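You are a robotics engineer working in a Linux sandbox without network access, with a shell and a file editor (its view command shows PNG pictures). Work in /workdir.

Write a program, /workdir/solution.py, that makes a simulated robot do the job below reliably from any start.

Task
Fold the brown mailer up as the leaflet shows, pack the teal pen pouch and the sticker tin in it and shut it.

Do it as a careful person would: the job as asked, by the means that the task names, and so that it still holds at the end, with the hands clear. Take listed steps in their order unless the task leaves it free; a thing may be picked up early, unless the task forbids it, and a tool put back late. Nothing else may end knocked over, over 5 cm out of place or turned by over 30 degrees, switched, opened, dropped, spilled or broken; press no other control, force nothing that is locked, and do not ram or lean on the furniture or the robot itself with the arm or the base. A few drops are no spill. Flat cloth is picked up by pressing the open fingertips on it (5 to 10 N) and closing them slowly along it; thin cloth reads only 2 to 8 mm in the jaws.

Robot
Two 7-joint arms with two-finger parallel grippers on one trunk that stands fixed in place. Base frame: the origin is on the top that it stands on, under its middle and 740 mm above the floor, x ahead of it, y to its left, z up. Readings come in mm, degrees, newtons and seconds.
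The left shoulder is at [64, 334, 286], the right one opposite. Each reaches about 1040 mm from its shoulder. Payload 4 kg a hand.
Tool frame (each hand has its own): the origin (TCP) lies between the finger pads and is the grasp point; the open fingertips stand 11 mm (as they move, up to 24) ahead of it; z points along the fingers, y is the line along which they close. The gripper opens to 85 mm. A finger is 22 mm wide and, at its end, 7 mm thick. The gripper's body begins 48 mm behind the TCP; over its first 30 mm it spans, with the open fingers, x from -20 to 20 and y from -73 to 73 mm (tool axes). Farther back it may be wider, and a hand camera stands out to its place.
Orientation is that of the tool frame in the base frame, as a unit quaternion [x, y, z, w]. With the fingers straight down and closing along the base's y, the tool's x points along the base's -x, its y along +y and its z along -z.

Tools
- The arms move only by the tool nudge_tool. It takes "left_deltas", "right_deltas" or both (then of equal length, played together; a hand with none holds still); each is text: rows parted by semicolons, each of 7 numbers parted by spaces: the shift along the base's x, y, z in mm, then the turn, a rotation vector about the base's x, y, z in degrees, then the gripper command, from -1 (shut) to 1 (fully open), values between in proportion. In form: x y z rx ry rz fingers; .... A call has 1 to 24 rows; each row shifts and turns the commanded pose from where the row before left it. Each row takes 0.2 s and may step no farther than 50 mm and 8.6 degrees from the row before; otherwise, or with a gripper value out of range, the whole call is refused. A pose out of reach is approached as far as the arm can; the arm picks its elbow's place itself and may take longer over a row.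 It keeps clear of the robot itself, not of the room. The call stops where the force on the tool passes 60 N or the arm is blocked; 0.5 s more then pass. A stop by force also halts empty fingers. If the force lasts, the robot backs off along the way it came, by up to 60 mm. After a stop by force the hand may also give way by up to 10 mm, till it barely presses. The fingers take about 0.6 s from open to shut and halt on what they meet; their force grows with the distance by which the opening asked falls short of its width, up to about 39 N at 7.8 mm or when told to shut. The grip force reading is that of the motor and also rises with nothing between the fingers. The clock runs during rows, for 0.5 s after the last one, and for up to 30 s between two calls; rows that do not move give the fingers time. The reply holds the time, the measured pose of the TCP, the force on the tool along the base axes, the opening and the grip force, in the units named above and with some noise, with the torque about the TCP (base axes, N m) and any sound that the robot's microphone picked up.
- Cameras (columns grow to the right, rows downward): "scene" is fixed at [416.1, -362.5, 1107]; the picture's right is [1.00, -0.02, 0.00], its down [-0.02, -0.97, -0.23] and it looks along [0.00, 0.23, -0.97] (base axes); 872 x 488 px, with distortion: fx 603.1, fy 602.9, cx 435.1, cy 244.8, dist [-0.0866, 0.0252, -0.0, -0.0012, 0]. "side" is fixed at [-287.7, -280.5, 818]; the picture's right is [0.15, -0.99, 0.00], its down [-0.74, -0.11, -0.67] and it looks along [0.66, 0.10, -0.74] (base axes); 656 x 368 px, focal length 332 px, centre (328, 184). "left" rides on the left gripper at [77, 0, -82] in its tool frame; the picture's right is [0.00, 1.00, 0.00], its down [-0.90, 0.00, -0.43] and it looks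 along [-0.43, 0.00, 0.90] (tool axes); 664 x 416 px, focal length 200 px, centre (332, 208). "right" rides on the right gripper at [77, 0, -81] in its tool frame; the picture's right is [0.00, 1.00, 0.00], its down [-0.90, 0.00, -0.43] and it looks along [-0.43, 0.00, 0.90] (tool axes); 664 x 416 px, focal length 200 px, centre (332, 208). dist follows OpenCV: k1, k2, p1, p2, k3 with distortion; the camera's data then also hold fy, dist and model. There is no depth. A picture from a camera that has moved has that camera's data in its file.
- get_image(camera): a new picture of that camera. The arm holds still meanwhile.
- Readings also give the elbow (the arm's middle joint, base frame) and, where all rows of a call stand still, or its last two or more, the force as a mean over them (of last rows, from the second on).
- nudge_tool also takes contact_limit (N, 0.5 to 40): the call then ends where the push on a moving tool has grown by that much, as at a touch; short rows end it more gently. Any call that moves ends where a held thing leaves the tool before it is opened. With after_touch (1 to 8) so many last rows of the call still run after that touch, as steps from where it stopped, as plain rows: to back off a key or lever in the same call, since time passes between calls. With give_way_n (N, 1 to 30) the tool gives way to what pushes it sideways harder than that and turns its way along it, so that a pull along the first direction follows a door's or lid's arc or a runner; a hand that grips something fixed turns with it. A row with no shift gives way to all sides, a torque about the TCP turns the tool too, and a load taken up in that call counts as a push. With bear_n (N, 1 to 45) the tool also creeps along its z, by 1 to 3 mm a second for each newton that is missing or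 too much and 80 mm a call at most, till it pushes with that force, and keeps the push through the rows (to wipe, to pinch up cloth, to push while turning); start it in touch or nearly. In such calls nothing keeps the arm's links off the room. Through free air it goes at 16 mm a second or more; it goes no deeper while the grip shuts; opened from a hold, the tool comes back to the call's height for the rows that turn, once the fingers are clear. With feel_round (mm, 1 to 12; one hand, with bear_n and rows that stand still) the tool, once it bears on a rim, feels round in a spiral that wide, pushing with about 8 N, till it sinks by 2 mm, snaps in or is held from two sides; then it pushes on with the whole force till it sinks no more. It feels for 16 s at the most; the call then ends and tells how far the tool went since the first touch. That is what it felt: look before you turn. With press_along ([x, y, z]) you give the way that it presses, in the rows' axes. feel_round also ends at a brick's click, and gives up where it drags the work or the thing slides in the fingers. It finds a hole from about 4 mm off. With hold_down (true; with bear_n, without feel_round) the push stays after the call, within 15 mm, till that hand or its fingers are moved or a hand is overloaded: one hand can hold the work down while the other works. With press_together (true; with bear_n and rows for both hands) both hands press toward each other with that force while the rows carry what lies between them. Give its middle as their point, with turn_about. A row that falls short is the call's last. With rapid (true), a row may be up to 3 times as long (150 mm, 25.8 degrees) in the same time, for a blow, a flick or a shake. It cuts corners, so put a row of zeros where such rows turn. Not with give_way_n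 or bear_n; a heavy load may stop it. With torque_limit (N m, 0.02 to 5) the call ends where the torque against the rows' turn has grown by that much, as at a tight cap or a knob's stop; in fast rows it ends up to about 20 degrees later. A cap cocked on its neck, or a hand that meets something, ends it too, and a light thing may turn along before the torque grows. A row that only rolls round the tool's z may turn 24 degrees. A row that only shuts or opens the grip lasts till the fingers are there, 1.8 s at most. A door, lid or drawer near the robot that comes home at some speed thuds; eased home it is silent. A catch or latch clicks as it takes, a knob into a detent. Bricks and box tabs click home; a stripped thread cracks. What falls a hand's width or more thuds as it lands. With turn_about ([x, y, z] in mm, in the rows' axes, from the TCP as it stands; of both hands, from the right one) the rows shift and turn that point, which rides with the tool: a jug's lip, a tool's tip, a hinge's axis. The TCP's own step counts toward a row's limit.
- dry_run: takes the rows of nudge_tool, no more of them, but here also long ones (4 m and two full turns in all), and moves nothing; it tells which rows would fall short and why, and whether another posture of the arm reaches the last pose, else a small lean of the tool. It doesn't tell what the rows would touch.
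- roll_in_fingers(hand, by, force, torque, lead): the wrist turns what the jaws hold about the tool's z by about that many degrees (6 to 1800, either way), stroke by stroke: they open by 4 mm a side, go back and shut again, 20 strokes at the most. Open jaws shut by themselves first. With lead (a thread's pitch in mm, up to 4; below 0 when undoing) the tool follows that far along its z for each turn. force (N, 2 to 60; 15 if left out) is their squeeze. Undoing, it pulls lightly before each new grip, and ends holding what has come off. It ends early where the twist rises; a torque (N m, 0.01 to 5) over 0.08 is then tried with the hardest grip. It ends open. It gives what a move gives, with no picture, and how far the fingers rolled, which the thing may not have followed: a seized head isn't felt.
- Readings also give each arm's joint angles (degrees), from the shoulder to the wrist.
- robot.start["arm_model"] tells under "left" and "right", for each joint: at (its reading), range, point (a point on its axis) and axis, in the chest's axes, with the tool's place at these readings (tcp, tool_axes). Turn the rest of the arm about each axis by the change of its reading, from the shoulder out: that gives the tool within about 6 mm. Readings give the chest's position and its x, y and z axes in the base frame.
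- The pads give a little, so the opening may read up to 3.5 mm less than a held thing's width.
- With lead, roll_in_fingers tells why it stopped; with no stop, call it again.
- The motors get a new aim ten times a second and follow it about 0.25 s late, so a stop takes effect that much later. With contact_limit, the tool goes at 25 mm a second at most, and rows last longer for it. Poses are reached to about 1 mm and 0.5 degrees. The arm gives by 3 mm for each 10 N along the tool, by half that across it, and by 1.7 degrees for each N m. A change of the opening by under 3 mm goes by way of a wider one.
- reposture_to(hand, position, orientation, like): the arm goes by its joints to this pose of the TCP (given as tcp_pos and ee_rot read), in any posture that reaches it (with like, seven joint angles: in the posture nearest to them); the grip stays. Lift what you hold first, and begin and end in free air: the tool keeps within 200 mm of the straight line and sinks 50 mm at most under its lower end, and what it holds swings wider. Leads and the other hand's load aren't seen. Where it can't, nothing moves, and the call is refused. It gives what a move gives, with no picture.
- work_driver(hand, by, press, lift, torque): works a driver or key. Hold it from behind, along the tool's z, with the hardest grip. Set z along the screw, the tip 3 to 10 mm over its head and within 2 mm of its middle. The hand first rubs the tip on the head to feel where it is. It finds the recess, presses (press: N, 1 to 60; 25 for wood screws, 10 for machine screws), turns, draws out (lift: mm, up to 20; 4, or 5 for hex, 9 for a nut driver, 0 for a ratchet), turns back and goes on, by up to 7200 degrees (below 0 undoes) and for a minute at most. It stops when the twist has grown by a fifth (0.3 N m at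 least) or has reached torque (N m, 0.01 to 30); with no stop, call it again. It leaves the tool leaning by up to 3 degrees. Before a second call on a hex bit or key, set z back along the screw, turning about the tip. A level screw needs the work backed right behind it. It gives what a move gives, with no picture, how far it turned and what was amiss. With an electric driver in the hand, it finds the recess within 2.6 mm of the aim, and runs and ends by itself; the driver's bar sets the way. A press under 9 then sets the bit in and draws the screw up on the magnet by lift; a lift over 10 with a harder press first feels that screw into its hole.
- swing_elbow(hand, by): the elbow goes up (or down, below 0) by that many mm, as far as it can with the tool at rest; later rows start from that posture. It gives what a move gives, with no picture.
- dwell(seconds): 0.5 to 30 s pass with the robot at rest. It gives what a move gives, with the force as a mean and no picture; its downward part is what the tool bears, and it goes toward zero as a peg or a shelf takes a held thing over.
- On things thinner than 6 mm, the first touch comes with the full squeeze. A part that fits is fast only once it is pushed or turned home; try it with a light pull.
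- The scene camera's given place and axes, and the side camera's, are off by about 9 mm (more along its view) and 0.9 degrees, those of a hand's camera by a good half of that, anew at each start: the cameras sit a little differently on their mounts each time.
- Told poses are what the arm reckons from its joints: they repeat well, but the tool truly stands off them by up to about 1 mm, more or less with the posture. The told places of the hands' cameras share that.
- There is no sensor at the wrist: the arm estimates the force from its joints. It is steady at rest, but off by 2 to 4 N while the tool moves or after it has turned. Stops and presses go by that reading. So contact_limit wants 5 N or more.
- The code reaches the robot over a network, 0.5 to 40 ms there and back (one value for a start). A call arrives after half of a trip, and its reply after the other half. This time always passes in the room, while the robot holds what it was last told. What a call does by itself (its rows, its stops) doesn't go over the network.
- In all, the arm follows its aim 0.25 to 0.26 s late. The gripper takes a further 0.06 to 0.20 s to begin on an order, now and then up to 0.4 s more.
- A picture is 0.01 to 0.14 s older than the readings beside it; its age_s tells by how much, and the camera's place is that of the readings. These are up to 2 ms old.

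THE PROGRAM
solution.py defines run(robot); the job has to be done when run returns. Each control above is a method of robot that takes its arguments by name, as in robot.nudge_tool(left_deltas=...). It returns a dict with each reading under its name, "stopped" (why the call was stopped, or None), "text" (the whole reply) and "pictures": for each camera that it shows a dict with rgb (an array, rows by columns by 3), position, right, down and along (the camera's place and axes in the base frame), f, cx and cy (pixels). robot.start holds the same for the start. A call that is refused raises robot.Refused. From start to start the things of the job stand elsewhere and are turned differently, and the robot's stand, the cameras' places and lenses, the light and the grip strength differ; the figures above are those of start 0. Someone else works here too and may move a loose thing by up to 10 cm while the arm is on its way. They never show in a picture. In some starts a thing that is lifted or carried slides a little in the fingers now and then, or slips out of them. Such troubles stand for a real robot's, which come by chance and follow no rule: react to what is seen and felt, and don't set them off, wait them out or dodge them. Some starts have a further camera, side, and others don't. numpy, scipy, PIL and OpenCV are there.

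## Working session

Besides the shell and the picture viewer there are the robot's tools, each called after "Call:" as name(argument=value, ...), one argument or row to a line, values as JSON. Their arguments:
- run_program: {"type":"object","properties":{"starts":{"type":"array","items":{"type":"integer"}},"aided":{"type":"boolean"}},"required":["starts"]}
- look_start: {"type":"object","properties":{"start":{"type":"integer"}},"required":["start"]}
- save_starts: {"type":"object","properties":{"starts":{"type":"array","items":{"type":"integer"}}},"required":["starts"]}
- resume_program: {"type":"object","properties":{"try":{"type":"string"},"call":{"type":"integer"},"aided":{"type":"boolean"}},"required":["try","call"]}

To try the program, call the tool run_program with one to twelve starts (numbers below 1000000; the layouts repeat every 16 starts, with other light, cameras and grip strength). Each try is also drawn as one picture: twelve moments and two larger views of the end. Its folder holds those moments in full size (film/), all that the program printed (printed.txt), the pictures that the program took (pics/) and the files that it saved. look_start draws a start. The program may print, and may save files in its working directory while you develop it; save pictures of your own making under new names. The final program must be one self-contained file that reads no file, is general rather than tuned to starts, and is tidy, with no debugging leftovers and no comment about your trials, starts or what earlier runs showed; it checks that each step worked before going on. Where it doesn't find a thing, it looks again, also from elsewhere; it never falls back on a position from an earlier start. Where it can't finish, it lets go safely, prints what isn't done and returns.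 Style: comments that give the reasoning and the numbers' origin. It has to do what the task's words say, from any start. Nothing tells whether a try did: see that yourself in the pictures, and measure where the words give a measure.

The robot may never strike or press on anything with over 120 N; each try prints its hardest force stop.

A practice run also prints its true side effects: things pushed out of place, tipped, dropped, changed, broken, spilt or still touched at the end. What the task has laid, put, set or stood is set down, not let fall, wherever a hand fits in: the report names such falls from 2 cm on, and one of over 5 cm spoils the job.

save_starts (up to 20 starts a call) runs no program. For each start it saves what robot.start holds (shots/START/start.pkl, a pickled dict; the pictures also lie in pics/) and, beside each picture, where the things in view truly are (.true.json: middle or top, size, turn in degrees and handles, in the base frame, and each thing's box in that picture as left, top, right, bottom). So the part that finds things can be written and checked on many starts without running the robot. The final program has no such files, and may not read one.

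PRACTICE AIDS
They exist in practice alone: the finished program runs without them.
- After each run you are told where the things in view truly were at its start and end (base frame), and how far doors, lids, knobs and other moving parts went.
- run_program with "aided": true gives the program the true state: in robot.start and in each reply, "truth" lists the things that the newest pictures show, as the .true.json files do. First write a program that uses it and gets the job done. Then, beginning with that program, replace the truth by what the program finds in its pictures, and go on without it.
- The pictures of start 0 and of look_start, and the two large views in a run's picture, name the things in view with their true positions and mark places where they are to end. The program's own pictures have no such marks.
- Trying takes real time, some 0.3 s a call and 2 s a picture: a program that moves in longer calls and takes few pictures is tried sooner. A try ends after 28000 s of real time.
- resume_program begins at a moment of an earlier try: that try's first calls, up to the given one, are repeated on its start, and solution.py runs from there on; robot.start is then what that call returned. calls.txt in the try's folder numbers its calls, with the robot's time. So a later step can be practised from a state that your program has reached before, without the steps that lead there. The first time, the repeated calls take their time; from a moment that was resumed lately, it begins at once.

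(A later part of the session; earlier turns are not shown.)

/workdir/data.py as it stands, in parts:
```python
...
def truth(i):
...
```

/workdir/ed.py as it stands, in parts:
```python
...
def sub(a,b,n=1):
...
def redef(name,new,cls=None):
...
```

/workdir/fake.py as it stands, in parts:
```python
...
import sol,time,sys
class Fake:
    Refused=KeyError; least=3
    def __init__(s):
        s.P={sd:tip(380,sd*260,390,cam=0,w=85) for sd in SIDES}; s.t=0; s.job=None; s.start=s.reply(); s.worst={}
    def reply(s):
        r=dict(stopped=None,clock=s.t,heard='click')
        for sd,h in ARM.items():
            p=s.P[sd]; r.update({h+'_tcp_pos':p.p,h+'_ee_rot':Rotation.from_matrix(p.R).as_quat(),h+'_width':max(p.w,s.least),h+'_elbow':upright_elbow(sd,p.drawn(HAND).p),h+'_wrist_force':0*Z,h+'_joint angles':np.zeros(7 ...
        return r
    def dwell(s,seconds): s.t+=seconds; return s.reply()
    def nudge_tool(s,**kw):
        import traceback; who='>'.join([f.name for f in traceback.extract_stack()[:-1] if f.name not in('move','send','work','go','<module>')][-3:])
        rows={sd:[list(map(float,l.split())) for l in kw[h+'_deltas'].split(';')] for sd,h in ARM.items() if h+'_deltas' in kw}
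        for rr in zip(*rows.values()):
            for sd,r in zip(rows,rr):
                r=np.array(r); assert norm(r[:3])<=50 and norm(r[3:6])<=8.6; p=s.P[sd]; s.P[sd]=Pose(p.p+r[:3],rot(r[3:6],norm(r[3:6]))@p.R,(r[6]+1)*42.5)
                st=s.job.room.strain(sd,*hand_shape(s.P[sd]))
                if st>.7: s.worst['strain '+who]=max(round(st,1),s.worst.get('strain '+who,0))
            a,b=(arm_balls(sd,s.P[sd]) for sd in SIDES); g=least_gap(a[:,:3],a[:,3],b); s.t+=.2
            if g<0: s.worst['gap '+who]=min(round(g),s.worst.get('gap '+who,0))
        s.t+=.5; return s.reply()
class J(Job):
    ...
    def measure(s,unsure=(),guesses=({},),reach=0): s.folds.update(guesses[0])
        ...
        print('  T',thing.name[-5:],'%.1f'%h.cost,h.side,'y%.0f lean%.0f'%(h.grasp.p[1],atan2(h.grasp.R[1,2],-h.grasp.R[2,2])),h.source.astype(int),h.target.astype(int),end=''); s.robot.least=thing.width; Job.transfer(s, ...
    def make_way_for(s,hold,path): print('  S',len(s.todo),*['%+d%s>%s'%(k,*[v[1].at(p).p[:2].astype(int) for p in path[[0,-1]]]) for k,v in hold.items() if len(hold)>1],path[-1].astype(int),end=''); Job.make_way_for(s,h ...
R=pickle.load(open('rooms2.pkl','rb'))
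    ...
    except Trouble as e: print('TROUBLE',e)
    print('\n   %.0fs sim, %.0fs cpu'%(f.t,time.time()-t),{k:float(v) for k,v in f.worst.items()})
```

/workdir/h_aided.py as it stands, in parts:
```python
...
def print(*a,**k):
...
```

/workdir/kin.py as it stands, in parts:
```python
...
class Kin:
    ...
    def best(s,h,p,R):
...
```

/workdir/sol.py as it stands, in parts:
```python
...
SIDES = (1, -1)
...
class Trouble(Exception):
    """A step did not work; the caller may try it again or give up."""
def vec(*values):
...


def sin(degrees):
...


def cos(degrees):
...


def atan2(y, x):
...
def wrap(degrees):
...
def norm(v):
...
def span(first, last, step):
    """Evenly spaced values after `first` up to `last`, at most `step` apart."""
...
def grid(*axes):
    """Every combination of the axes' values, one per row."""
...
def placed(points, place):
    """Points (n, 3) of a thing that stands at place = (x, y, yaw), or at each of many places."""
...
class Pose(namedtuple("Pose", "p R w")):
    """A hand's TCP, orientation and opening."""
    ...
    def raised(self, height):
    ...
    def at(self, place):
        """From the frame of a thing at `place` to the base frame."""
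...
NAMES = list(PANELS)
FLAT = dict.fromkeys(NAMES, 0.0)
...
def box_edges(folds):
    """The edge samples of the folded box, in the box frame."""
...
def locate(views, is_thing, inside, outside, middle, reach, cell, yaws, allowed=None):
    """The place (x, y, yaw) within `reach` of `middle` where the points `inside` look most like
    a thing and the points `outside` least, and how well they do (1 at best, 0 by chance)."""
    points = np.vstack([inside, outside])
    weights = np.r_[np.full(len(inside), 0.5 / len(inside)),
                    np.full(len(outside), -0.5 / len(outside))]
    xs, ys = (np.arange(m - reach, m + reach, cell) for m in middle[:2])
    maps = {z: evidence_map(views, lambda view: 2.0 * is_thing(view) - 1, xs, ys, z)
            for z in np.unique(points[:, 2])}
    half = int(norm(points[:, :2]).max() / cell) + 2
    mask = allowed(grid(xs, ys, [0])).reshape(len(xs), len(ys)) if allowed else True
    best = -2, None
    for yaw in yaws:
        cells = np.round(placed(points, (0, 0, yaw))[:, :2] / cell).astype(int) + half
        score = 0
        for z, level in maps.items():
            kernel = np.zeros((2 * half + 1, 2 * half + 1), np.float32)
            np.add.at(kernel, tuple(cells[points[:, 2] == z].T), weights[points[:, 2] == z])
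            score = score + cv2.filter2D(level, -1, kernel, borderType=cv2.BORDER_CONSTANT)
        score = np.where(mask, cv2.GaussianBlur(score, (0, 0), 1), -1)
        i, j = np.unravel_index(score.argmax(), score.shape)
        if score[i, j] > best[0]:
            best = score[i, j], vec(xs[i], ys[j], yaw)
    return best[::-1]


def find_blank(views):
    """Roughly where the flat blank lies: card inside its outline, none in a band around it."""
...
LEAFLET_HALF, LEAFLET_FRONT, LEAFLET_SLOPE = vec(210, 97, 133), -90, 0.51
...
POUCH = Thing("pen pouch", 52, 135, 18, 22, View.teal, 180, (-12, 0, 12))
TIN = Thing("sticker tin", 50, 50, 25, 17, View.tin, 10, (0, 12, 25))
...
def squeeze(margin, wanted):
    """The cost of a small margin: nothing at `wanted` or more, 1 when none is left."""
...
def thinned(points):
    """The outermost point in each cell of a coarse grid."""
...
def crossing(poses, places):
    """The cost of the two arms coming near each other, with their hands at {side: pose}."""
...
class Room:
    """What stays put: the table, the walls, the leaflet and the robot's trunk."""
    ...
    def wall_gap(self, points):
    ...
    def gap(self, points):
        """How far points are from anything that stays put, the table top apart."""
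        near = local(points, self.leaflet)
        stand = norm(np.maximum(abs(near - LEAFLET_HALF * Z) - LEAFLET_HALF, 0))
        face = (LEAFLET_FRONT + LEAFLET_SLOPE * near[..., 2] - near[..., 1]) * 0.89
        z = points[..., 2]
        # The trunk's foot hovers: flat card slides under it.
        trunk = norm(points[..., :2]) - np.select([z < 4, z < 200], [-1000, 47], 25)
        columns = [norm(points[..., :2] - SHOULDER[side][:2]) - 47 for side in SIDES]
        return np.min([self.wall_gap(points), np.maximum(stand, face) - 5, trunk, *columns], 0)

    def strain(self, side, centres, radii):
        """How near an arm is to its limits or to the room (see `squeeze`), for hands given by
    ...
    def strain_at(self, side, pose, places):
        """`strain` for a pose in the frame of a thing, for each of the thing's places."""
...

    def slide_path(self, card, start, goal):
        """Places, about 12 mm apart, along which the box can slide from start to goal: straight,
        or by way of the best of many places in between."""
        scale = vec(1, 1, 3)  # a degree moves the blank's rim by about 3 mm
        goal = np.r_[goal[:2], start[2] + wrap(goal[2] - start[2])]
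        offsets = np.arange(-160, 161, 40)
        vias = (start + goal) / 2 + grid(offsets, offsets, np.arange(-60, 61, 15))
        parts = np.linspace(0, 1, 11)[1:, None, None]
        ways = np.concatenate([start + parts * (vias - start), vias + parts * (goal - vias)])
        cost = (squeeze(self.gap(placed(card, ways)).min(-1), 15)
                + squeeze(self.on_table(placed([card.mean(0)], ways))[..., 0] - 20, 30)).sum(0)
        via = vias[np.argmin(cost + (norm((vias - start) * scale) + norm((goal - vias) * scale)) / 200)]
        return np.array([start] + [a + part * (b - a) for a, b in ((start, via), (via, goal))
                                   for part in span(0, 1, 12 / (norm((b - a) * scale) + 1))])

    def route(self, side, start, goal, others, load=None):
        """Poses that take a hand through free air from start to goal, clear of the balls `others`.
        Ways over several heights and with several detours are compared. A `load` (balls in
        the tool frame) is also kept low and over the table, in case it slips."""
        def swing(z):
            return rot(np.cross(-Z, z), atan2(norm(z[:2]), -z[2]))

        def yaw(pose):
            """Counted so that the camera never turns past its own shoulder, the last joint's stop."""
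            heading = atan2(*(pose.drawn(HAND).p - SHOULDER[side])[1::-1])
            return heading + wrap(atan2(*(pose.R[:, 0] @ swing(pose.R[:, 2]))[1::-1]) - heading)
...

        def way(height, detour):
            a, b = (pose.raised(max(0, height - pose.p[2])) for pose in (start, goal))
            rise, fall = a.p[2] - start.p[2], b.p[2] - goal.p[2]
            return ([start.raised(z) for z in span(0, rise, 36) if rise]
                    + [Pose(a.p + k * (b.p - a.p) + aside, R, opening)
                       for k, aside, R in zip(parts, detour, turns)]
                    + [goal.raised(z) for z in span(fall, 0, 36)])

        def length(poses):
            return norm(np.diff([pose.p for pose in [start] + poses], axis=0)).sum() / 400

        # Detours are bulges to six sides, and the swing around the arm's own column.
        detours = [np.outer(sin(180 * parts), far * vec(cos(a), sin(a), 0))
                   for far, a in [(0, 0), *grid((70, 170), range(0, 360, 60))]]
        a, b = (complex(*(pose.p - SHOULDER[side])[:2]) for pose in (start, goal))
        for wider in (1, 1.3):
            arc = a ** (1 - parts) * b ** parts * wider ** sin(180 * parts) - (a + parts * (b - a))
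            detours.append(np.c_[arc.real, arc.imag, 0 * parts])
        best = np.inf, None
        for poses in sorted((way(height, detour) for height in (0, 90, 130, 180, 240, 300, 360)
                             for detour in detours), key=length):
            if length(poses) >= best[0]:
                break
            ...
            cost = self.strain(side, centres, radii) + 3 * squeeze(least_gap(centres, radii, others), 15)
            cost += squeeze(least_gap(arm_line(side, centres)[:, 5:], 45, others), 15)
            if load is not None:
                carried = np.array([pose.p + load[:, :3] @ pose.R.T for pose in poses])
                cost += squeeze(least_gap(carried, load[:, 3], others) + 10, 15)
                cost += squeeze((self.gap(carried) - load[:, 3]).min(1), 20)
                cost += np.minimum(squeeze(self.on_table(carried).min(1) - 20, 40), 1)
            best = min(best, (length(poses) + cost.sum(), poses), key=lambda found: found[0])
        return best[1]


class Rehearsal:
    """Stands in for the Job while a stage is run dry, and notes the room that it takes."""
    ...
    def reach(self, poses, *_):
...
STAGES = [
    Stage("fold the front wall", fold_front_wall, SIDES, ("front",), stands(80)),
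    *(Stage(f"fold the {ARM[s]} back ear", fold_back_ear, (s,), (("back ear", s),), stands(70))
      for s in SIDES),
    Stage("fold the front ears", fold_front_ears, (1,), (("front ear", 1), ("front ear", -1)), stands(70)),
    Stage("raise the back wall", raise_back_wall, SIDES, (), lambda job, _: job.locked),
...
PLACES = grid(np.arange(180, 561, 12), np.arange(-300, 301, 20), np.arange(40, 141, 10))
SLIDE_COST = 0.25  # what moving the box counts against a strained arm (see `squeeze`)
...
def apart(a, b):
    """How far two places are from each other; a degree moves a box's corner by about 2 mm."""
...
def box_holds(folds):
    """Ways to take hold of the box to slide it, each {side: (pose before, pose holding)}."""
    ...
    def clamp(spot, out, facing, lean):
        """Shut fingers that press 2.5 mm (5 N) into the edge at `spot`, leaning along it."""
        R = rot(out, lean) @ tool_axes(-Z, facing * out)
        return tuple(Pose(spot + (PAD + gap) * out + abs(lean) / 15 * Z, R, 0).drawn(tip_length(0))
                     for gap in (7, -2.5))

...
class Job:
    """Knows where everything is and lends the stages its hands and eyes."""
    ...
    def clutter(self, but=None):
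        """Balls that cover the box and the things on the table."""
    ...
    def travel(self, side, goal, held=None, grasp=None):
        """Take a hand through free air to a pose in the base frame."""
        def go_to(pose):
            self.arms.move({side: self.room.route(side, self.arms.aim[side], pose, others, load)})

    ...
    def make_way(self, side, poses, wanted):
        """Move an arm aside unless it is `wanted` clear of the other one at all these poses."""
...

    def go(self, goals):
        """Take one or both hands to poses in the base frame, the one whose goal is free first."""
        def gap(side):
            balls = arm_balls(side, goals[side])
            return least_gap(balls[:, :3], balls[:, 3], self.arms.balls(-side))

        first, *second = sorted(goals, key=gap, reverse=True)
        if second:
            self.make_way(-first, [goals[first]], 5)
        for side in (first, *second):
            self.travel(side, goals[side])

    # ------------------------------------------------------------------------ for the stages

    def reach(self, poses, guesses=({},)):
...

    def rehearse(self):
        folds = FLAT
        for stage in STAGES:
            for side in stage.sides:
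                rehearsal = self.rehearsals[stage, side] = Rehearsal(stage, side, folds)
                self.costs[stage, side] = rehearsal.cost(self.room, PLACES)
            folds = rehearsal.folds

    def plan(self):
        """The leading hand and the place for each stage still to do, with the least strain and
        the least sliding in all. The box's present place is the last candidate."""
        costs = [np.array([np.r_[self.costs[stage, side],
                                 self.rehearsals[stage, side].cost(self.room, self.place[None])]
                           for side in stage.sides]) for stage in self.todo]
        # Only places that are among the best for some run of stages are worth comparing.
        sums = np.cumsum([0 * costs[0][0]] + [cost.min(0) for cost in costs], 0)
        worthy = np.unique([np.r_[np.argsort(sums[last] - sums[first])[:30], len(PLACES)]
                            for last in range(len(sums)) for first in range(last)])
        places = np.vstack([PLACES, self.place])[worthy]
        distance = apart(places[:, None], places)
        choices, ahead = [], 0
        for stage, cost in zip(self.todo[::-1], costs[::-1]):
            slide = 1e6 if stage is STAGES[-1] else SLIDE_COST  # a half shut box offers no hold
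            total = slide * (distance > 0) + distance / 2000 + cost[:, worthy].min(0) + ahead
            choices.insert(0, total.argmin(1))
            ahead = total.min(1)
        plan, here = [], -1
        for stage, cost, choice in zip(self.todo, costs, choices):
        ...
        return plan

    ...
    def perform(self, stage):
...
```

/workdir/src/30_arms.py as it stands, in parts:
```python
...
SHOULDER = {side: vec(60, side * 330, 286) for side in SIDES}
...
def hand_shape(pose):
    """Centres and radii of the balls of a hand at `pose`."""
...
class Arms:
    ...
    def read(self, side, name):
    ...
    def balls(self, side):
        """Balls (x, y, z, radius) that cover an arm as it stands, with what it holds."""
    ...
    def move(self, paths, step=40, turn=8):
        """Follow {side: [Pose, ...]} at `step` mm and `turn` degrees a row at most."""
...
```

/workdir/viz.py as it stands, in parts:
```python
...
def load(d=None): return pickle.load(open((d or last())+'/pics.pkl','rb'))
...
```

```bash
cd /workdir && python3 - <<'E'
from ed import *
redef('rehearse','''
    def rehearse(self):
        """Run each stage dry, from the creases that are folded whichever hand has led before."""
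        folds = FLAT
        for stage in STAGES:
            for side in stage.sides:
                self.rehearsals[stage, side] = Rehearsal(stage, side, folds)
                self.costs[stage, side] = self.rehearsals[stage, side].cost(self.room, PLACES)
            folds = {name: min(self.rehearsals[stage, side].folds[name] for side in stage.sides)
                     for name in NAMES}
''',cls='Job')
sub('''        distance = apart(places[:, None], places)
''','''        distance = apart(places[:, None], places)
        distance[-1] += 2000 * self.room.in_the_way(thinned(box_edges(self.folds)), self.place, places)
''')
sub('''    def slide_path(self, card, start, goal):''','''    def in_the_way(self, card, start, goals):
        """Whether something bars the straight slide to each of the goals."""
        ways = np.linspace(start, np.c_[goals[:, :2], start[2] + wrap(goals[:, 2] - start[2])], 10)
        gaps = np.array([self.gap(placed(card, places)).min(-1) for places in ways])
        return gaps.min(0) < min(0, gaps[0, 0]) - 15

    def slide_path(self, card, start, goal):''')
redef('slide','''
    def best_hold(self, path):
        """The hold that takes the box farthest along a path with the least strain, and how far.
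        Holds beside or behind the trunk are avoided: the way there is narrow."""
        found, progress = [], np.linspace(0, 1, len(path))
        for hold in box_holds(self.folds):
            holding = {side: pose for side, (_, pose) in hold.items()}
            cost = sum(self.room.strain_at(side, pose, path)
                       + squeeze(placed([pose.p], path)[:, 0, 0] + 40, 160)
                       for side, pose in holding.items())
            if len(hold) == 2:
                cost += crossing(holding, path)
            worth = (progress + 0.3 * (progress == 1) - np.maximum.accumulate(cost))[1:]
            found.append((worth.max(), hold, path[:worth.argmax() + 2]))
        return max(found, key=lambda option: option[0])[1:]

    def slide(self, goal):
        """Slide the box to a place, taking a new hold whenever the last one runs out of room."""
        for _ in range(6):
            if apart(self.place, goal) < 8:
                return
            card = thinned(box_edges(self.folds))
            hold, path = self.best_hold(self.room.slide_path(card, self.place, goal))
            ready, holding = ({side: poses[k] for side, poses in hold.items()} for k in (0, 1))
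            for idle in set(SIDES) - set(hold):
                self.make_way(idle, [ready[-idle].at(place) for place in (path[0], *path[::-3])], 25)
            self.reach({side: pose.raised(70) for side, pose in ready.items()})
            self.move({side: [pose.raised(70), pose.raised(10), pose] for side, pose in ready.items()})
            self.move({side: [pose] for side, pose in holding.items()}, step=3)
            self.arms.move({side: [pose.at(place) for place in path[1:]]
                            for side, pose in holding.items()})
            self.place = path[-1]
            self.move({side: [pose] for side, pose in ready.items()}, step=5)
            self.move({side: [pose.raised(90)] for side, pose in ready.items()})
            self.measure()
        raise Trouble("the box does not slide to its place")
''',cls='Job')
redef('make_way_for','',cls='Job')
sub('''abs(lean) / 15 * Z''','''(abs(lean) / 20 - 1) * Z''')
sub('''Places, about 12 mm apart''','''Places, about 8 mm apart''')
sub('''span(0, 1, 12 / (norm((b - a) * scale) + 1))''','''span(0, 1, 8 / (norm((b - a) * scale) + 1))''')
s=open('fake.py').read()
s=s.replace("def make_way_for(s,hold,path): print(","def best_hold(s,path): hold,path=Job.best_hold(s,path); print(").replace("Job.make_way_for(s,hold,path)","return hold,path")
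open('fake.py','w').write(s)
E
./mk h_aided.py; (python3 fake.py 0 2 6 8 > /tmp/f1 & python3 fake.py 9 14 15 > /tmp/f2; wait; cat /tmp/f1 /tmp/f2 | sed 's/  */ /g; s/\[ /[/g')
```

```text
== 0 S 12 +1[613 5]>[137 -144] -1[415 -367]>[555 -209] [420 -240 80] S 9 [420 -240 100] T pouch 0.4 1 y-10 lean30 [18 -120 90] [150 -85 120] T pouch 0.0 -1 y-4 lean12 [150 -85 120] [418 -240 190] T r tin 0.1 -1 y-9 lean25 [822 -46 269] [418 -240 100] S 3 [324 -160 100]
 505s sim, 24s cpu {'gap perform>fold_back_ear': -3.0}
== 2 T pouch 0.1 1 y0 lean0 [652 155 64] [675 90 150] T r tin 0.9 -1 y10 lean-30 [17 133 267] [570 -50 0] S 12 -1[150 -64]>[111 225] +1[238 348]>[527 298] [408 240 100] S 9 [408 240 80] T pouch 0.0 1 y0 lean0 [675 90 150] [406 240 170] S 4 [324 160 80] T r tin 0.0 -1 y0 lean0 [570 -50 90] [322 160 80]
 516s sim, 28s cpu {'strain perform>prepare>slide': 1.1, 'gap perform>fold_back_ear': -3.0}
== 6 T r tin 1.0 1 y-10 lean30 [80 234 13] [290 510 30] S 12 +1[315 182]>[399 75] -1[342 -125]>[294 -215] [264 -40 70] S 10 [288 80 90] S 8 [252 40 50] S 6 [288 140 90] T pouch 0.3 -1 y-10 lean30 [196 -338 74] [290 -295 180] T pouch 0.2 1 y0 lean0 [290 -295 360] [286 140 180] T r tin 0.0 1 y0 lean0 [290 510 30] [286 140 90] S 2 [288 0 90]
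 559s sim, 22s cpu {'gap perform>fold_back_ear': -3.0}
== 8 T pouch 2.2 1 y-45 lean30 [155 -310 189] [290 -470 180] T r tin 0.5 1 y-10 lean30 [214 342 62] [255 580 60] S 12 +1[213 252]>[399 75] -1[349 -25]>[294 -215] [264 -40 70] S 10 [288 80 90] S 8 [252 40 50] S 6 [288 140 90] T pouch 0.0 -1 y-4 lean12 [290 -470 360] [286 140 180] T r tin 0.0 1 y0 lean0 [255 580 60] [286 140 90] S 2 [288 0 90]
 572s sim, 20s cpu {'strain pick>travel>go_to': 2.1, 'strain transfer>transfer>pick': 2.1, 'strain put>travel>go_to': 1.9, 'strain perform>prepare>slide': 0.9, 'gap perform>fold_back_ear': -3.0}
== 9 T r tin 0.7 -1 y-0 lean0 [109 46 69] [325 -505 180] S 12 +1[322 -105]>[417 118] -1[277 -411]>[372 -187] [312 -20 80] S 10 [324 60 90] S 8 [300 40 70] S 6 [312 -140 100] T pouch 0.0 -1 y0 lean0 [206 -594 34] [310 -140 190] T r tin 0.0 -1 y0 lean0 [325 -505 180] [310 -140 100]
 532s sim, 19s cpu {'gap perform>fold_back_ear': -3.0}
== 14 T r tin 0.6 1 y5 lean-15 [37 -133 -82] [500 -120 90] S 12 +1[213 -30]>[168 -153] -1[313 40]>[234 -49] [27 -5 151] S 12 +1[168 -153]>[167 -159] -1[234 -49]>[237 -58] [31 -6 149] S 12 +1[167 -159]>[165 -165] -1[237 -58]>[239 -67] [35 -8 146] S 12 +1[165 -165]>[163 -171] -1[239 -67]>[241 -76] [39 -9 144] S 12 +1[163 -171]>[161 -177] -1[241 -76]>[242 -85] [44 -10 142] S 12 +1[161 -177]>[159 -183] -1[242 -85]>[243 -94] [48 -11 140]fold the front wall: the box does not slide to its placeTraceback (most recent call last):
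  File "/workdir/fake.py", line 38, in <module>
    try: j.work()
         ~~~~~~^^
  File "/workdir/sol.py", line 1882, in work
    self.perform(self.todo[0])
    ~~~~~~~~~~~~^^^^^^^^^^^^^^
  File "/workdir/sol.py", line 1866, in perform
    self.recover(stage, OVERVIEWS[1 - attempt % 2])
    ~~~~~~~~~~~~^^^^^^^^^^^^^^^^^^^^^^^^^^^^^^^^^^^
  File "/workdir/sol.py", line 1857, in recover
    place, score = thing.find(views, self.free_table)
                   ~~~~~~~~~~^^^^^^^^^^^^^^^^^^^^^^^^
  File "/workdir/sol.py", line 613, in find
    place, _ = locate(views, looks, inside, outside, middle, reach + self.length, 4,
               ~~~~~~^^^^^^^^^^^^^^^^^^^^^^^^^^^^^^^^^^^^^^^^^^^^^^^^^^^^^^^^^^^^^^^
                      range(0, self.symmetry, 10),
                      ^^^^^^^^^^^^^^^^^^^^^^^^^^^^
                      lambda points: allowed(points) & (norm(points[:, :2] - middle) < reach))
                      ^^^^^^^^^^^^^^^^^^^^^^^^^^^^^^^^^^^^^^^^^^^^^^^^^^^^^^^^^^^^^^^^^^^^^^^^
  File "/workdir/sol.py", line 516, in locate
    maps = {z: evidence_map(views, lambda view: 2.0 * is_thing(view) - 1, xs, ys, z)
               ~~~~~~~~~~~~^^^^^^^^^^^^^^^^^^^^^^^^^^^^^^^^^^^^^^^^^^^^^^^^^^^^^^^^^
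  File "/workdir/sol.py", line 501, in evidence_map
    for view in views:
                ^^^^^
TypeError: 'NoneType' object is not iterable
```

```bash
cd /workdir && cat > t1.py <<'E'
from data import *
from sol import *
R=pickle.load(open('rooms2.pkl','rb')); room=R[14][0]; T=truth(14)
print(room.edges,room.leaflet,LEAFLET_HALF,T['box'])
card=thinned(box_edges(FLAT))
for s in SIDES:
    r=Rehearsal(STAGES[0],s,FLAT); c=r.cost(room,PLACES); o=np.argsort(c)[:400]
    bar=room.in_the_way(card,T['box'],PLACES[o])
    print(s,[(PLACES[k].astype(int).tolist(),round(float(c[k]),2),int(b)) for k,b in zip(o[:8],bar)])
    print('  free',[(PLACES[k].astype(int).tolist(),round(float(c[k]),2)) for k in o[~bar][:8]])
im=np.full((900,900,3),255,np.uint8); px=lambda p:np.int32(np.c_[450-p[:,1],700-p[:,0]])
g=grid(np.arange(-200,700,3),np.arange(-450,450,3),[10]); 
for p in px(g[room.gap(g)<0]): cv2.circle(im,p,2,(120,120,120),-1)
for pl,col in((T['box'],(0,0,255)),(vec(204,-60,60),(255,0,0)),(vec(180,0,130),(0,160,0))):
    for p in px(placed(box_edges(FLAT),pl)): cv2.circle(im,p,1,col,-1)
cv2.imwrite('v/a.png',cv2.resize(im,None,fx=.7,fy=.7,interpolation=cv2.INTER_AREA))
E
python3 t1.py
```

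```text
[(array([1., 0.]), np.float64(744.0), np.True_), (array([0., 1.]), np.float64(832.0), np.False_), (array([-1.,  0.]), np.float64(96.0), np.False_), (array([-0., -1.]), np.float64(448.0), np.True_)] [452. 196. -72.] [210.  97. 133.] [138. 160. 129.]
1 [([180, 0, 130], 0.19, 0), ([180, 0, 60], 0.19, 0), ([180, -20, 60], 0.2, 0), ([180, -40, 60], 0.21, 0), ([180, 20, 60], 0.22, 0), ([180, -60, 60], 0.22, 0), ([204, 0, 140], 0.23, 0), ([192, 0, 140], 0.24, 0)]
  free [([180, 0, 130], 0.19), ([180, 0, 60], 0.19), ([180, -20, 60], 0.2), ([180, -40, 60], 0.21), ([180, 20, 60], 0.22), ([180, -60, 60], 0.22), ([204, 0, 140], 0.23), ([192, 0, 140], 0.24)]
-1 [([204, -60, 60], 0.08, 0), ([252, -140, 70], 0.08, 0), ([192, -60, 60], 0.09, 0), ([192, -40, 60], 0.09, 0), ([240, -100, 70], 0.1, 0), ([252, -160, 70], 0.12, 0), ([204, -80, 60], 0.12, 0), ([180, -60, 60], 0.13, 0)]
  free [([204, -60, 60], 0.08), ([252, -140, 70], 0.08), ([192, -60, 60], 0.09), ([192, -40, 60], 0.09), ([240, -100, 70], 0.1), ([252, -160, 70], 0.12), ([204, -80, 60], 0.12), ([180, -60, 60], 0.13)]
```

View /workdir/v/a.png

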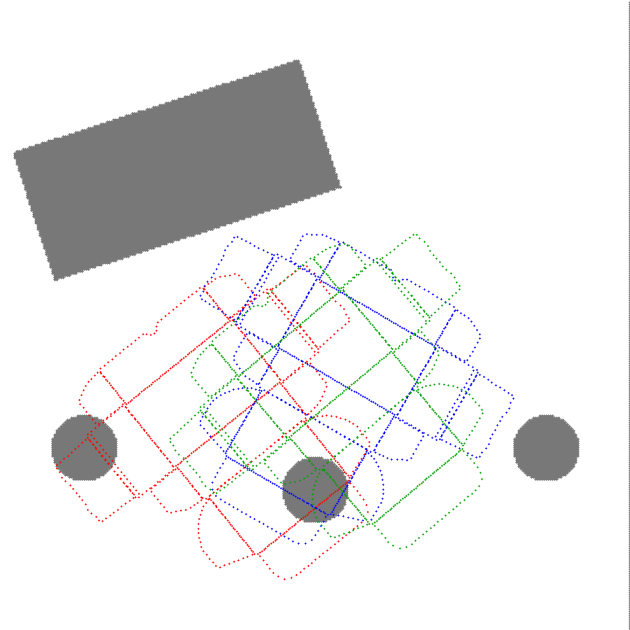

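```bash
cd /workdir && python3 - <<'E'
from ed import *
sub('''        # The trunk's foot hovers: flat card slides under it.
        trunk = norm(points[..., :2]) - np.select([z < 4, z < 200], [-1000, 47], 25)
        columns = [norm(points[..., :2] - SHOULDER[side][:2]) - 47 for side in SIDES]
        return np.min([self.wall_gap(points), np.maximum(stand, face) - 5, trunk, *columns], 0)
''','''        trunk = norm(points[..., :2]) - np.where(z < 200, 47, 25)
        columns = [norm(points[..., :2] - SHOULDER[side][:2]) - 47 for side in SIDES]
        robot = np.min([trunk, *columns], 0) + 1000 * (z < 4)  # flat card slides under its feet
        return np.min([self.wall_gap(points), np.maximum(stand, face) - 5, robot], 0)
''')
sub('''        distance[-1] += 2000 * self.room.in_the_way(thinned(box_edges(self.folds)), self.place, places)
''','')
redef('in_the_way','',cls='Room')
sub('''            worth = (progress + 0.3 * (progress == 1) - np.maximum.accumulate(cost))[1:]
            found.append((worth.max(), hold, path[:worth.argmax() + 2]))
''','''            worth = progress + 0.3 * (progress == 1) - np.maximum.accumulate(cost)
            worth[progress < 0.3] = -np.inf
            found.append((worth.max(), hold, path[:worth.argmax() + 1]))
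''')
E
./mk h_aided.py; (python3 fake.py 14 2 8 > /tmp/f1 & python3 fake.py 9 12 15 > /tmp/f2; wait; cat /tmp/f1 /tmp/f2 | sed 's/  */ /g; s/\[ /[/g')
```

```text
== 14 T r tin 0.6 1 y5 lean-15 [37 -133 -82] [500 -120 90] S 12 +1[213 -30]>[156 -115] -1[313 40]>[276 -88] [159 88 106] S 12 -1[154 -107]>[106 -157] +1[271 -73]>[228 -165] [178 24 86] S 12 +1[275 173]>[325 95] -1[257 -134]>[227 -197] [192 -22 71] S 12 +1[193 173]>[244 132] -1[312 142]>[354 78] [204 -60 60] S 11 [336 -80 100] S 9 [312 -60 110] S 7 [300 -120 90] T pouch 0.1 1 y-4 lean12 [72 545 164] [298 -120 180] T r tin 0.0 -1 y0 lean0 [500 -120 90] [298 -120 90] S 3 [372 -200 90] S 2 [288 -160 90]
 608s sim, 33s cpu {'gap perform>prepare>slide': -6.0, 'strain perform>prepare>slide': 0.7, 'gap perform>fold_back_ear': -3.0, 'strain reach>travel>go_to': 11.5, 'strain perform>fold_wings>pinch': 0.9, 'strain perform>fold_wings': 1.0}
== 2 T r tin 0.9 -1 y10 lean-30 [17 133 267] [570 -50 0] S 12 -1[434 113]>[383 29] +1[443 237]>[500 66] [408 240 100] S 9 [408 240 80] T pouch 0.0 1 y0 lean0 [652 155 64] [406 240 170] S 4 [324 160 80] T r tin 0.0 -1 y0 lean0 [570 -50 90] [322 160 80]
 499s sim, 26s cpu {'strain perform>prepare>slide': 2.0, 'strain reach>travel>go_to': 0.9, 'gap perform>fold_back_ear': -3.0}
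== 8 T pouch 2.2 1 y-45 lean30 [155 -310 189] [290 -470 180] T r tin 0.5 1 y-10 lean30 [214 342 62] [255 580 60] S 12 +1[213 252]>[399 75] -1[349 -25]>[294 -215] [264 -40 70] S 10 [288 80 90] S 8 [252 40 50] S 6 [288 140 90] T pouch 0.0 -1 y-4 lean12 [290 -470 360] [286 140 180] T r tin 0.0 1 y0 lean0 [255 580 60] [286 140 90] S 2 [288 0 90]
 572s sim, 23s cpu {'strain pick>travel>go_to': 2.1, 'strain transfer>transfer>pick': 2.1, 'strain put>travel>go_to': 1.9, 'strain perform>prepare>slide': 0.9, 'gap perform>fold_back_ear': -3.0}
== 9 T r tin 0.7 -1 y-0 lean0 [109 46 69] [325 -505 180] S 12 +1[322 -105]>[417 118] -1[277 -411]>[372 -187] [312 -20 80] S 10 [324 60 90] S 8 [300 40 70] S 6 [312 -140 100] T pouch 0.0 -1 y0 lean0 [206 -594 34] [310 -140 190] T r tin 0.0 -1 y0 lean0 [325 -505 180] [310 -140 100]
 523s sim, 21s cpu {'gap perform>fold_back_ear': -3.0}
== 12 T r tin 0.3 1 y-5 lean15 [254 371 100] [325 510 60] S 11 [348 0 90] S 5 [288 40 80] T pouch 0.6 1 y4 lean-12 [200 -290 11] [286 40 -10] T r tin 0.0 1 y0 lean0 [325 510 60] [286 40 80]
 482s sim, 19s cpu {'gap perform>fold_back_ear': -3.0}
== 15 T pouch 1.5 1 y40 lean-15 [186 -298 10] [290 545 210] T r tin 0.5 1 y-5 lean15 [270 236 99] [290 335 90] S 11 [348 -20 90] S 6 [312 -140 100] T pouch 0.0 1 y0 lean0 [290 545 390] [310 -140 10] T r tin 0.0 1 y-4 lean12 [290 335 90] [310 -140 100]
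 506s sim, 19s cpu {'gap perform>fold_back_ear': -3.0}
```

```bash
cd /workdir && python3 - <<'E'
s=open('fake.py').read()
s=s.replace("""                if st>.7: s.worst['strain '+who]=max(round(st,1),s.worst.get('strain '+who,0))
""","""                if st>max(.7,s.worst.get('strain '+who,0)): s.worst['strain '+who]=round(st,1); s.why['strain '+who]=(sd,s.P[sd].p.astype(int).tolist(),parts(s.job.room,sd,s.P[sd]))
""").replace("s.worst={}","s.worst={}; s.why={}").replace("{k:float(v) for k,v in f.worst.items()}","{k:(float(v),*f.why.get(k,())) for k,v in f.worst.items() if not -4<v<0}")
s=s.replace("class Fake:","""def parts(room,sd,pose):
    log=[]; sq=sol.squeeze; sol.squeeze=lambda m,w:(log.append((m,sq(m,w))),sq(m,w))[1]; room.strain(sd,*hand_shape(pose)); sol.squeeze=sq
    return ' '.join('%s%.0f'%(n,m) for n,(m,c) in zip('near far bend straight roll trunk other gap elbow'.split(),log) if c>.2)
class Fake:""")
open('fake.py','w').write(s)
E
(python3 fake.py 14  > /tmp/f1 & python3 fake.py 2 8 > /tmp/f2; wait; cat /tmp/f1 /tmp/f2 | grep sim | sed 's/  */ /g; s/\[ /[/g')
```

```text
 608s sim, 31s cpu {'gap perform>prepare>slide': (-6.0,), 'strain perform>prepare>slide': (0.7, -1, [362, 73, 22], 'gap3'), 'strain reach>travel>go_to': (11.5, -1, [35, -86, 191], 'gap-37'), 'strain perform>fold_wings>pinch': (0.9, -1, [231, -286, 160], 'near3'), 'strain perform>fold_wings': (1.0, 1, [361, -48, 156], 'gap0')}
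 499s sim, 26s cpu {'strain perform>prepare>slide': (2.0, -1, [373, 27, 112], 'roll-8'), 'strain reach>travel>go_to': (0.9, -1, [370, 38, 112], 'roll1')}
 572s sim, 23s cpu {'strain pick>travel>go_to': (2.1, 1, [147, -265, 99], 'straight7 roll-6'), 'strain transfer>transfer>pick': (2.1, 1, [147, -265, 99], 'straight7 roll-6'), 'strain put>travel>go_to': (1.9, 1, [147, -265, 129], 'roll-7'), 'strain perform>prepare>slide': (0.9, 1, [209, 261, 22], 'near2')}
```

```bash
cd /workdir && python3 - <<'E'
from ed import *
sub('''            cost = sum(self.room.strain_at(side, pose, path)
                       + squeeze(placed([pose.p], path)[:, 0, 0] + 40, 160)
                       for side, pose in holding.items())
''','''            cost = sum(np.max([self.room.strain_at(side, pose.raised(z), path) for z in (0, 80)], 0)
                       + squeeze(placed([pose.p], path)[:, 0, 0], 200)
                       for side, pose in holding.items())
''')
sub('''        def way(height, detour):
            a, b = (pose.raised(max(0, height - pose.p[2])) for pose in (start, goal))
            rise, fall = a.p[2] - start.p[2], b.p[2] - goal.p[2]
            return ([start.raised(z) for z in span(0, rise, 36) if rise]
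                    + [Pose(a.p + k * (b.p - a.p) + aside, R, opening)
                       for k, aside, R in zip(parts, detour, turns)]
                    + [goal.raised(z) for z in span(fall, 0, 36)])
''','''        def line(pose, a, b):
            return [pose._replace(p=a + k * (b - a)) for k in span(0, 1, 36 / (norm(b - a) + 1))]

        def way(height, detour):
            a, b = (pose.raised(max(0, height - pose.p[2])).p for pose in (start, goal))
            across = [Pose(a + k * (b - a) + aside, R, opening)
                      for k, aside, R in zip(parts, detour, turns)]
            aside = detour[-1]
            return (line(start, start.p, a) + line(start, a, a + aside) + across
                    + line(goal, b + aside, b) + line(goal, b, goal.p))
''')
sub('''        # Detours are bulges to six sides, and the swing around the arm's own column.
        detours = [np.outer(sin(180 * parts), far * vec(cos(a), sin(a), 0))
                   for far, a in [(0, 0), *grid((70, 170), range(0, 360, 60))]]
''','''        # Detours are bulges and side steps to six sides, and the swing around the arm's column.
        detours = [np.outer(shape, far * vec(cos(a), sin(a), 0)) for shape in (sin(180 * parts), parts ** 0)
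                   for far, a in [(0, 0), *grid((70, 170), range(0, 360, 60))]]
''')
E
./mk h_aided.py; (python3 fake.py 14 0 > /tmp/f1 & python3 fake.py 2 8 > /tmp/f2; wait; cat /tmp/f1 /tmp/f2 | sed 's/  */ /g; s/\[ /[/g')
```

```text
== 14 T r tin 0.6 1 y5 lean-15 [37 -133 -82] [500 -120 90] S 12 +1[213 -30]>[160 -110] -1[313 40]>[279 -79] [157 93 108] S 12 -1[158 -102]>[112 -152] +1[274 -64]>[234 -154] [175 33 89] S 12 +1[265 186]>[325 94] -1[262 -122]>[227 -198] [193 -23 71] S 12 +1[194 172]>[244 132] -1[313 141]>[354 78] [204 -60 60] S 11 [336 -80 100] S 9 [312 -60 110] S 7 [300 -120 90] T pouch 0.1 1 y-4 lean12 [72 545 164] [298 -120 180] T r tin 0.0 -1 y0 lean0 [500 -120 90] [298 -120 90] S 3 [372 -200 90] S 2 [288 -160 90]
 637s sim, 30s cpu {'gap perform>prepare>slide': (-6.0,), 'strain perform>prepare>slide': (0.7, -1, [362, 73, 22], 'gap3'), 'strain reach>travel>go_to': (4.8, -1, [34, -103, 224], 'gap-20'), 'strain perform>fold_wings>pinch': (0.9, -1, [231, -286, 160], 'near3'), 'strain perform>fold_wings': (1.0, 1, [361, -48, 156], 'gap0')}
== 0 S 12 +1[613 5]>[137 -144] -1[415 -367]>[555 -209] [420 -240 80] S 9 [420 -240 100] T pouch 0.4 1 y-10 lean30 [18 -120 90] [150 -85 120] T pouch 0.0 -1 y-4 lean12 [150 -85 120] [418 -240 190] T r tin 0.1 -1 y-9 lean25 [822 -46 269] [418 -240 100] S 3 [324 -160 100]
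 527s sim, 24s cpu {}
== 2 T r tin 0.9 -1 y10 lean-30 [17 133 267] [570 -50 0] S 12 -1[150 -64]>[111 225] +1[238 348]>[527 298] [408 240 100] S 9 [408 240 80] T pouch 0.0 1 y0 lean0 [652 155 64] [406 240 170] S 4 [324 160 80] T r tin 0.0 -1 y0 lean0 [570 -50 90] [322 160 80]
 520s sim, 23s cpu {'strain perform>prepare>slide': (1.1, -1, [148, -73, 22], 'gap-1')}
== 8 T pouch 2.2 1 y-45 lean30 [155 -310 189] [290 -470 180] T r tin 0.5 1 y-10 lean30 [214 342 62] [255 580 60] S 12 +1[213 252]>[399 75] -1[349 -25]>[294 -215] [264 -40 70] S 10 [288 80 90] S 8 [252 40 50] S 6 [288 140 90] T pouch 0.0 -1 y-4 lean12 [290 -470 360] [286 140 180] T r tin 0.0 1 y0 lean0 [255 580 60] [286 140 90] S 2 [288 0 90]
 599s sim, 26s cpu {'strain pick>travel>go_to': (2.1, 1, [147, -265, 99], 'straight7 roll-6'), 'strain transfer>transfer>pick': (2.1, 1, [147, -265, 99], 'straight7 roll-6'), 'strain put>travel>go_to': (1.9, 1, [147, -265, 129], 'roll-7'), 'strain perform>prepare>slide': (0.9, 1, [209, 261, 22], 'near2')}
```

```bash
cd /workdir && python3 - <<'E'
from ed import *
sub('''        """Poses that take a hand through free air from start to goal, clear of the balls `others`.
''','''        """Cost and poses of a way through free air from start to goal, clear of the balls `others`.
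''')
sub('''        return best[1]


class Rehearsal''','''        return best


class Rehearsal''')
sub('''self.arms.move({side: self.room.route(side, self.arms.aim[side], pose, others, load)})''','''_, way = self.room.route(side, self.arms.aim[side], pose, others, load)
            self.arms.move({side: way})''')
redef('go','''
    def go(self, goals):
        """Take one or both hands to poses in the base frame, the one with the easier way first."""
        def effort(side):
            others = np.vstack([self.clutter(), self.arms.balls(-side)])
            return self.room.route(side, self.arms.aim[side], goals[side], others)[0]

        order = list(goals)
        if len(order) == 2:
            order.sort(key=effort)
            self.make_way(order[1], [goals[order[0]]], 5)
        for side in order:
            self.travel(side, goals[side])
''',cls='Job')
E
./mk h_aided.py; (python3 fake.py 0 1 2 3 4 5 6 7 > /tmp/f1 & python3 fake.py 8 9 10 11 12 13 14 15 > /tmp/f2; wait; cat /tmp/f1 /tmp/f2 | grep -v "^==" | sed 's/  */ /g; s/\[ /[/g')
```

```text
 527s sim, 37s cpu {}
 516s sim, 28s cpu {}
 520s sim, 32s cpu {'strain perform>prepare>slide': (1.1, -1, [148, -73, 22], 'gap-1')}
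 524s sim, 26s cpu {}
 525s sim, 26s cpu {}
 535s sim, 32s cpu {}
 585s sim, 36s cpu {}
 585s sim, 33s cpu {}
 599s sim, 41s cpu {'strain pick>travel>go_to': (2.1, 1, [147, -265, 99], 'straight7 roll-6'), 'strain transfer>transfer>pick': (2.1, 1, [147, -265, 99], 'straight7 roll-6'), 'strain put>travel>go_to': (1.9, 1, [147, -265, 129], 'roll-7'), 'strain perform>prepare>slide': (0.9, 1, [209, 261, 22], 'near2')}
 547s sim, 29s cpu {}
 498s sim, 24s cpu {}
 497s sim, 26s cpu {}
 503s sim, 26s cpu {}
 506s sim, 28s cpu {}
 637s sim, 55s cpu {'gap perform>prepare>slide': (-6.0,), 'strain perform>prepare>slide': (0.7, -1, [362, 73, 22], 'gap3'), 'strain reach>travel>go_to': (4.8, -1, [34, -103, 224], 'gap-20'), 'strain perform>fold_wings>pinch': (0.9, -1, [231, -286, 160], 'near3'), 'strain perform>fold_wings': (1.0, 1, [361, -48, 156], 'gap0')}
 530s sim, 28s cpu {}
```

```bash
cd /workdir && cat > t2.py <<'E'
import sys; sys.argv=['x']
from fake import *
import fake
ro=Room.route
def d(p): return '%s cam%.0f z%s'%(p.p.astype(int),atan2(p.R[1,0],p.R[0,0]),p.R[:,2].round(1))
def route(s,side,a,b,o,l=None):
    r=ro(s,side,a,b,o,l)
    if r[0]>8: print('\nROUTE',side,'%.0f'%r[0],d(a),d(b),'other',d(j.arms.aim[-side])); pickle.dump((side,a,b,o),open('/tmp/route.pkl','wb'))
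    return r
Room.route=route
f=Fake(); j=f.job=J(f); T=truth(14); j.room=R[14][0]; j.place=T['box']; j.things={POUCH:T['pouch'],TIN:T['tin']}
j.rehearse(); j.perform(j.todo[0])
E
python3 t2.py | grep ROUTE
```

```text
ROUTE -1 574 [ 380 -260  400] cam0 z[ 0.  0. -1.] [320  46  92] cam39 z[-0.2  0.3 -0.9] other [ 494 -120  119] cam-0 z[ 0.3 -0.  -1. ]
ROUTE -1 1560 [288 -76 112] cam18 z[-0.1  0.3 -0.9] [ 149 -105   92] cam-162 z[ 0.1 -0.3 -0.9] other [ 151 -113  112] cam-162 z[ 0.  0. -1.]
ROUTE 1 209 [ 151 -113  112] cam-162 z[ 0.  0. -1.] [283 -61  92] cam18 z[ 0.1 -0.3 -0.9] other [288 -76 112] cam18 z[-0.1  0.3 -0.9]
ROUTE -1 895 [ 103 -152  112] cam179 z[-0.  -0.3 -0.9] [ 262 -131   92] cam-91 z[-0.3  0.  -0.9] other [ 244 -154  112] cam-1 z[-0.  -0.3 -0.9]
ROUTE -1 498 [ 224 -207  112] cam-109 z[-0.3  0.1 -0.9] [322 138  92] cam-19 z[ 0.  0. -1.] other [328 103 112] cam-109 z[-0.3  0.1 -0.9]
```

```bash
cd /workdir && python3 - <<'E'
from ed import *
sub('''        order = list(goals)
        if len(order) == 2:
            order.sort(key=effort)
            self.make_way(order[1], [goals[order[0]]], 5)
''','''        order = list(goals)
        if len(order) == 2:
            cost, first = min((effort(side), side) for side in SIDES)
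            order = first, -first
            self.make_way(-first, [goals[first]], 5 if cost < 10 else np.inf)  # free ways cost 1 to 5
''')
sub('''            slide = 1e6 if stage is STAGES[-1] else SLIDE_COST  # a half shut box offers no hold
            total = slide * (distance > 0) + distance / 2000 + cost[:, worthy].min(0) + ahead
''','''            slide = 1e6 if stage is STAGES[-1] else SLIDE_COST  # a half shut box offers no hold
            per_mm = 1 / 800 if stage is STAGES[0] else 1 / 2000  # and the flat blank a poor one
            total = slide * (distance > 0) + per_mm * distance + cost[:, worthy].min(0) + ahead
''')
E
./mk h_aided.py; (python3 fake.py 0 1 2 3 4 5 6 7 > /tmp/f1 & python3 fake.py 8 9 10 11 12 13 14 15 > /tmp/f2; wait; cat /tmp/f1 /tmp/f2 | sed 's/  */ /g; s/\[ /[/g; s/ T [a-z ]* \([0-9.]*\)[^]]*][^]]*]/ T\1/g; s/[+-]1\[[^]]*]>\[[^]]*] //g' | tr -d '\n' | sed 's/==/\n/g')
```

```text
 0 S 12 [432 -240 80] S 9 [420 -240 100] T0.4 T0.0 T0.1 S 3 [324 -160 100] 527s sim, 34s cpu {}
 1 T0.2 S 12 [324 -80 100] S 7 [324 -160 100] T0.0 T0.0 516s sim, 28s cpu {}
 2 T0.9 S 12 [408 240 100] S 9 [408 240 80] T0.0 S 4 [324 160 80] T0.0 520s sim, 33s cpu {'strain perform>prepare>slide': (1.1, -1, [148, -73, 22], 'gap-1')}
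 3 T0.3 S 12 [324 -80 100] S 7 [324 -160 100] T0.0 T0.3 524s sim, 28s cpu {}
 4 T0.2 T0.8 S 12 [324 80 80] S 6 [312 -140 100] T0.0 T0.0 525s sim, 28s cpu {}
 5 T0.5 S 11 [348 -20 90] S 6 [312 -140 100] T0.0 T0.1 498s sim, 26s cpu {}
 6 T1.0 S 12 [264 -40 70] S 10 [288 80 90] S 8 [252 40 50] S 6 [288 140 90] T0.3 T0.2 T0.0 S 2 [288 0 90] 585s sim, 33s cpu {}
 7 S 12 [264 -40 70] S 10 [288 80 90] T0.4 S 8 [252 40 50] S 6 [288 140 90] T0.5 T0.1 T0.0 S 2 [288 0 90] 585s sim, 31s cpu {}
 8 T1.8 T1.0 T0.5 S 11 [264 -40 70] S 10 [288 80 90] S 8 [252 40 50] S 6 [288 140 90] T0.0 T0.0 S 2 [288 0 90] 607s sim, 36s cpu {'strain pick>travel>go_to': (0.9, 1, [148, -270, 101], 'other28 gap7'), 'strain transfer>transfer>pick': (0.9, 1, [148, -270, 101], 'other28 gap7')}
 9 T0.7 S 12 [312 -60 80] S 10 [324 60 90] S 8 [300 40 70] S 6 [312 -140 100] T0.0 T0.0 548s sim, 29s cpu {}
 10 S 12 [336 -80 100] S 7 [324 -160 100] T0.7 T0.0 T0.1 510s sim, 27s cpu {}
 11 S 12 [324 -80 100] S 7 [324 -160 100] T0.3 T0.1 497s sim, 26s cpu {}
 12 T0.3 S 11 [348 0 90] S 5 [288 40 80] T0.6 T0.0 503s sim, 28s cpu {}
 13 T0.3 S 12 [324 -80 100] S 7 [324 -160 100] T0.0 T0.0 506s sim, 28s cpu {}
 14 T0.6 S 12 [180 -80 130] S 11 [336 -80 100] S 9 [312 -60 110] S 7 [300 -120 90] T0.1 T0.0 S 3 [372 -200 90] S 2 [288 -160 90] 591s sim, 47s cpu {'gap make_way>travel>go_to': (-72.0,), 'strain make_way>travel>go_to': (63.8, -1, [-12, 4, 180], 'trunk-67 gap-64'), 'strain reach>travel>go_to': (4.8, -1, [34, -103, 224], 'gap-20'), 'strain perform>fold_wings>pinch': (0.9, -1, [231, -286, 160], 'near3'), 'strain perform>fold_wings': (1.0, 1, [361, -48, 156], 'gap0')}
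 15 T1.5 T0.5 S 11 [348 -20 90] S 6 [312 -140 100] T0.0 T0.0 530s sim, 28s cpu {}
```

```bash
cd /workdir && python3 t2.py | cut -c1-250
```

```text
  T r tin 0.6 1 y5 lean-15 [  37 -133  -82] [ 500 -120   90]  S 12 +1[213 -30]>[ 258 -268] -1[313  40]>[ 357 -196] [180 -80 130]
ROUTE -1 574 [ 380 -260  400] cam0 z[ 0.  0. -1.] [320  46  92] cam39 z[-0.2  0.3 -0.9] other [ 494 -120  119] cam-0 z[ 0.3 -0.  -1. ]

ROUTE -1 35 [ 364 -190  112] cam40 z[-0.2  0.3 -0.9] [302 -11 113] cam40 z[ 0.  0. -1.] other [ 251 -274  112] cam-140 z[ 0.  0. -1.]
```

```bash
cd /workdir && sed -i 's/^j.rehearse.*/j.work()/; s/ROUTE.,side/ROUTE'"'"',j.todo[0].name,side/' t2.py; python3 t2.py | cut -c1-250 | grep . | tail -n +4
```

```text
  S 11 [336 -80 100]
ROUTE fold the left back ear -1 527 [302 -11 123] cam40 z[ 0. -0. -1.] [-149   33  282] cam120 z[ 0.  0. -1.] other [ 167 -124  126] cam130 z[ 0.1  0.1 -1. ]
ROUTE fold the left back ear -1 368 [-149   33  282] cam120 z[ 0.  0. -1.] [ 273 -162  117] cam-80 z[-0.2 -0.  -1. ] other [ 398 -107  147] cam-80 z[-0.1  0.3 -0.9]
ROUTE fold the left back ear -1 12 [-149   33  282] cam120 z[ 0.  0. -1.] [ 273 -162  117] cam-80 z[-0.2 -0.  -1. ] other [230  67 113] cam100 z[-0.1 -0.  -1. ]
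  S 9 [312 -60 110]
ROUTE fold the front ears -1 3143 [-149   33  282] cam120 z[ 0.  0. -1.] [ 414 -163  133] cam117 z[ 0.  0. -1.] other [378 -76 147] cam-70 z[-0.1  0.3 -0.9]
ROUTE fold the front ears -1 14 [-150   33  282] cam120 z[-0. -0. -1.] [ 414 -163  133] cam117 z[ 0.  0. -1.] other [324  85 133] cam-77 z[ 0.  0. -1.]
  S 7 [ 300 -120   90]
ROUTE fold the left side -1 2387 [ 480 -330  282] cam0 z[ 0.  0. -1.] [ 308 -215  123] cam-0 z[-0.1  0.  -1. ] other [ 356 -158  147] cam-90 z[ 0.   0.3 -0.9]
  T pouch 0.1 1 y-4 lean12 [ 72 545 164] [ 298 -120  180]  T r tin 0.0 -1 y0 lean0 [ 500 -120   90] [ 298 -120   90]  S 3 [ 372 -200   90]  S 2 [ 288 -160   90]
ROUTE shut the lid -1 69 [ 443 -290  148] cam-0 z[-0.6  0.  -0.8] [ 323 -170  198] cam-90 z[-0.4  0.  -0.9] other [ 281 -130  198] cam90 z[-0.1  0.  -1. ]
```

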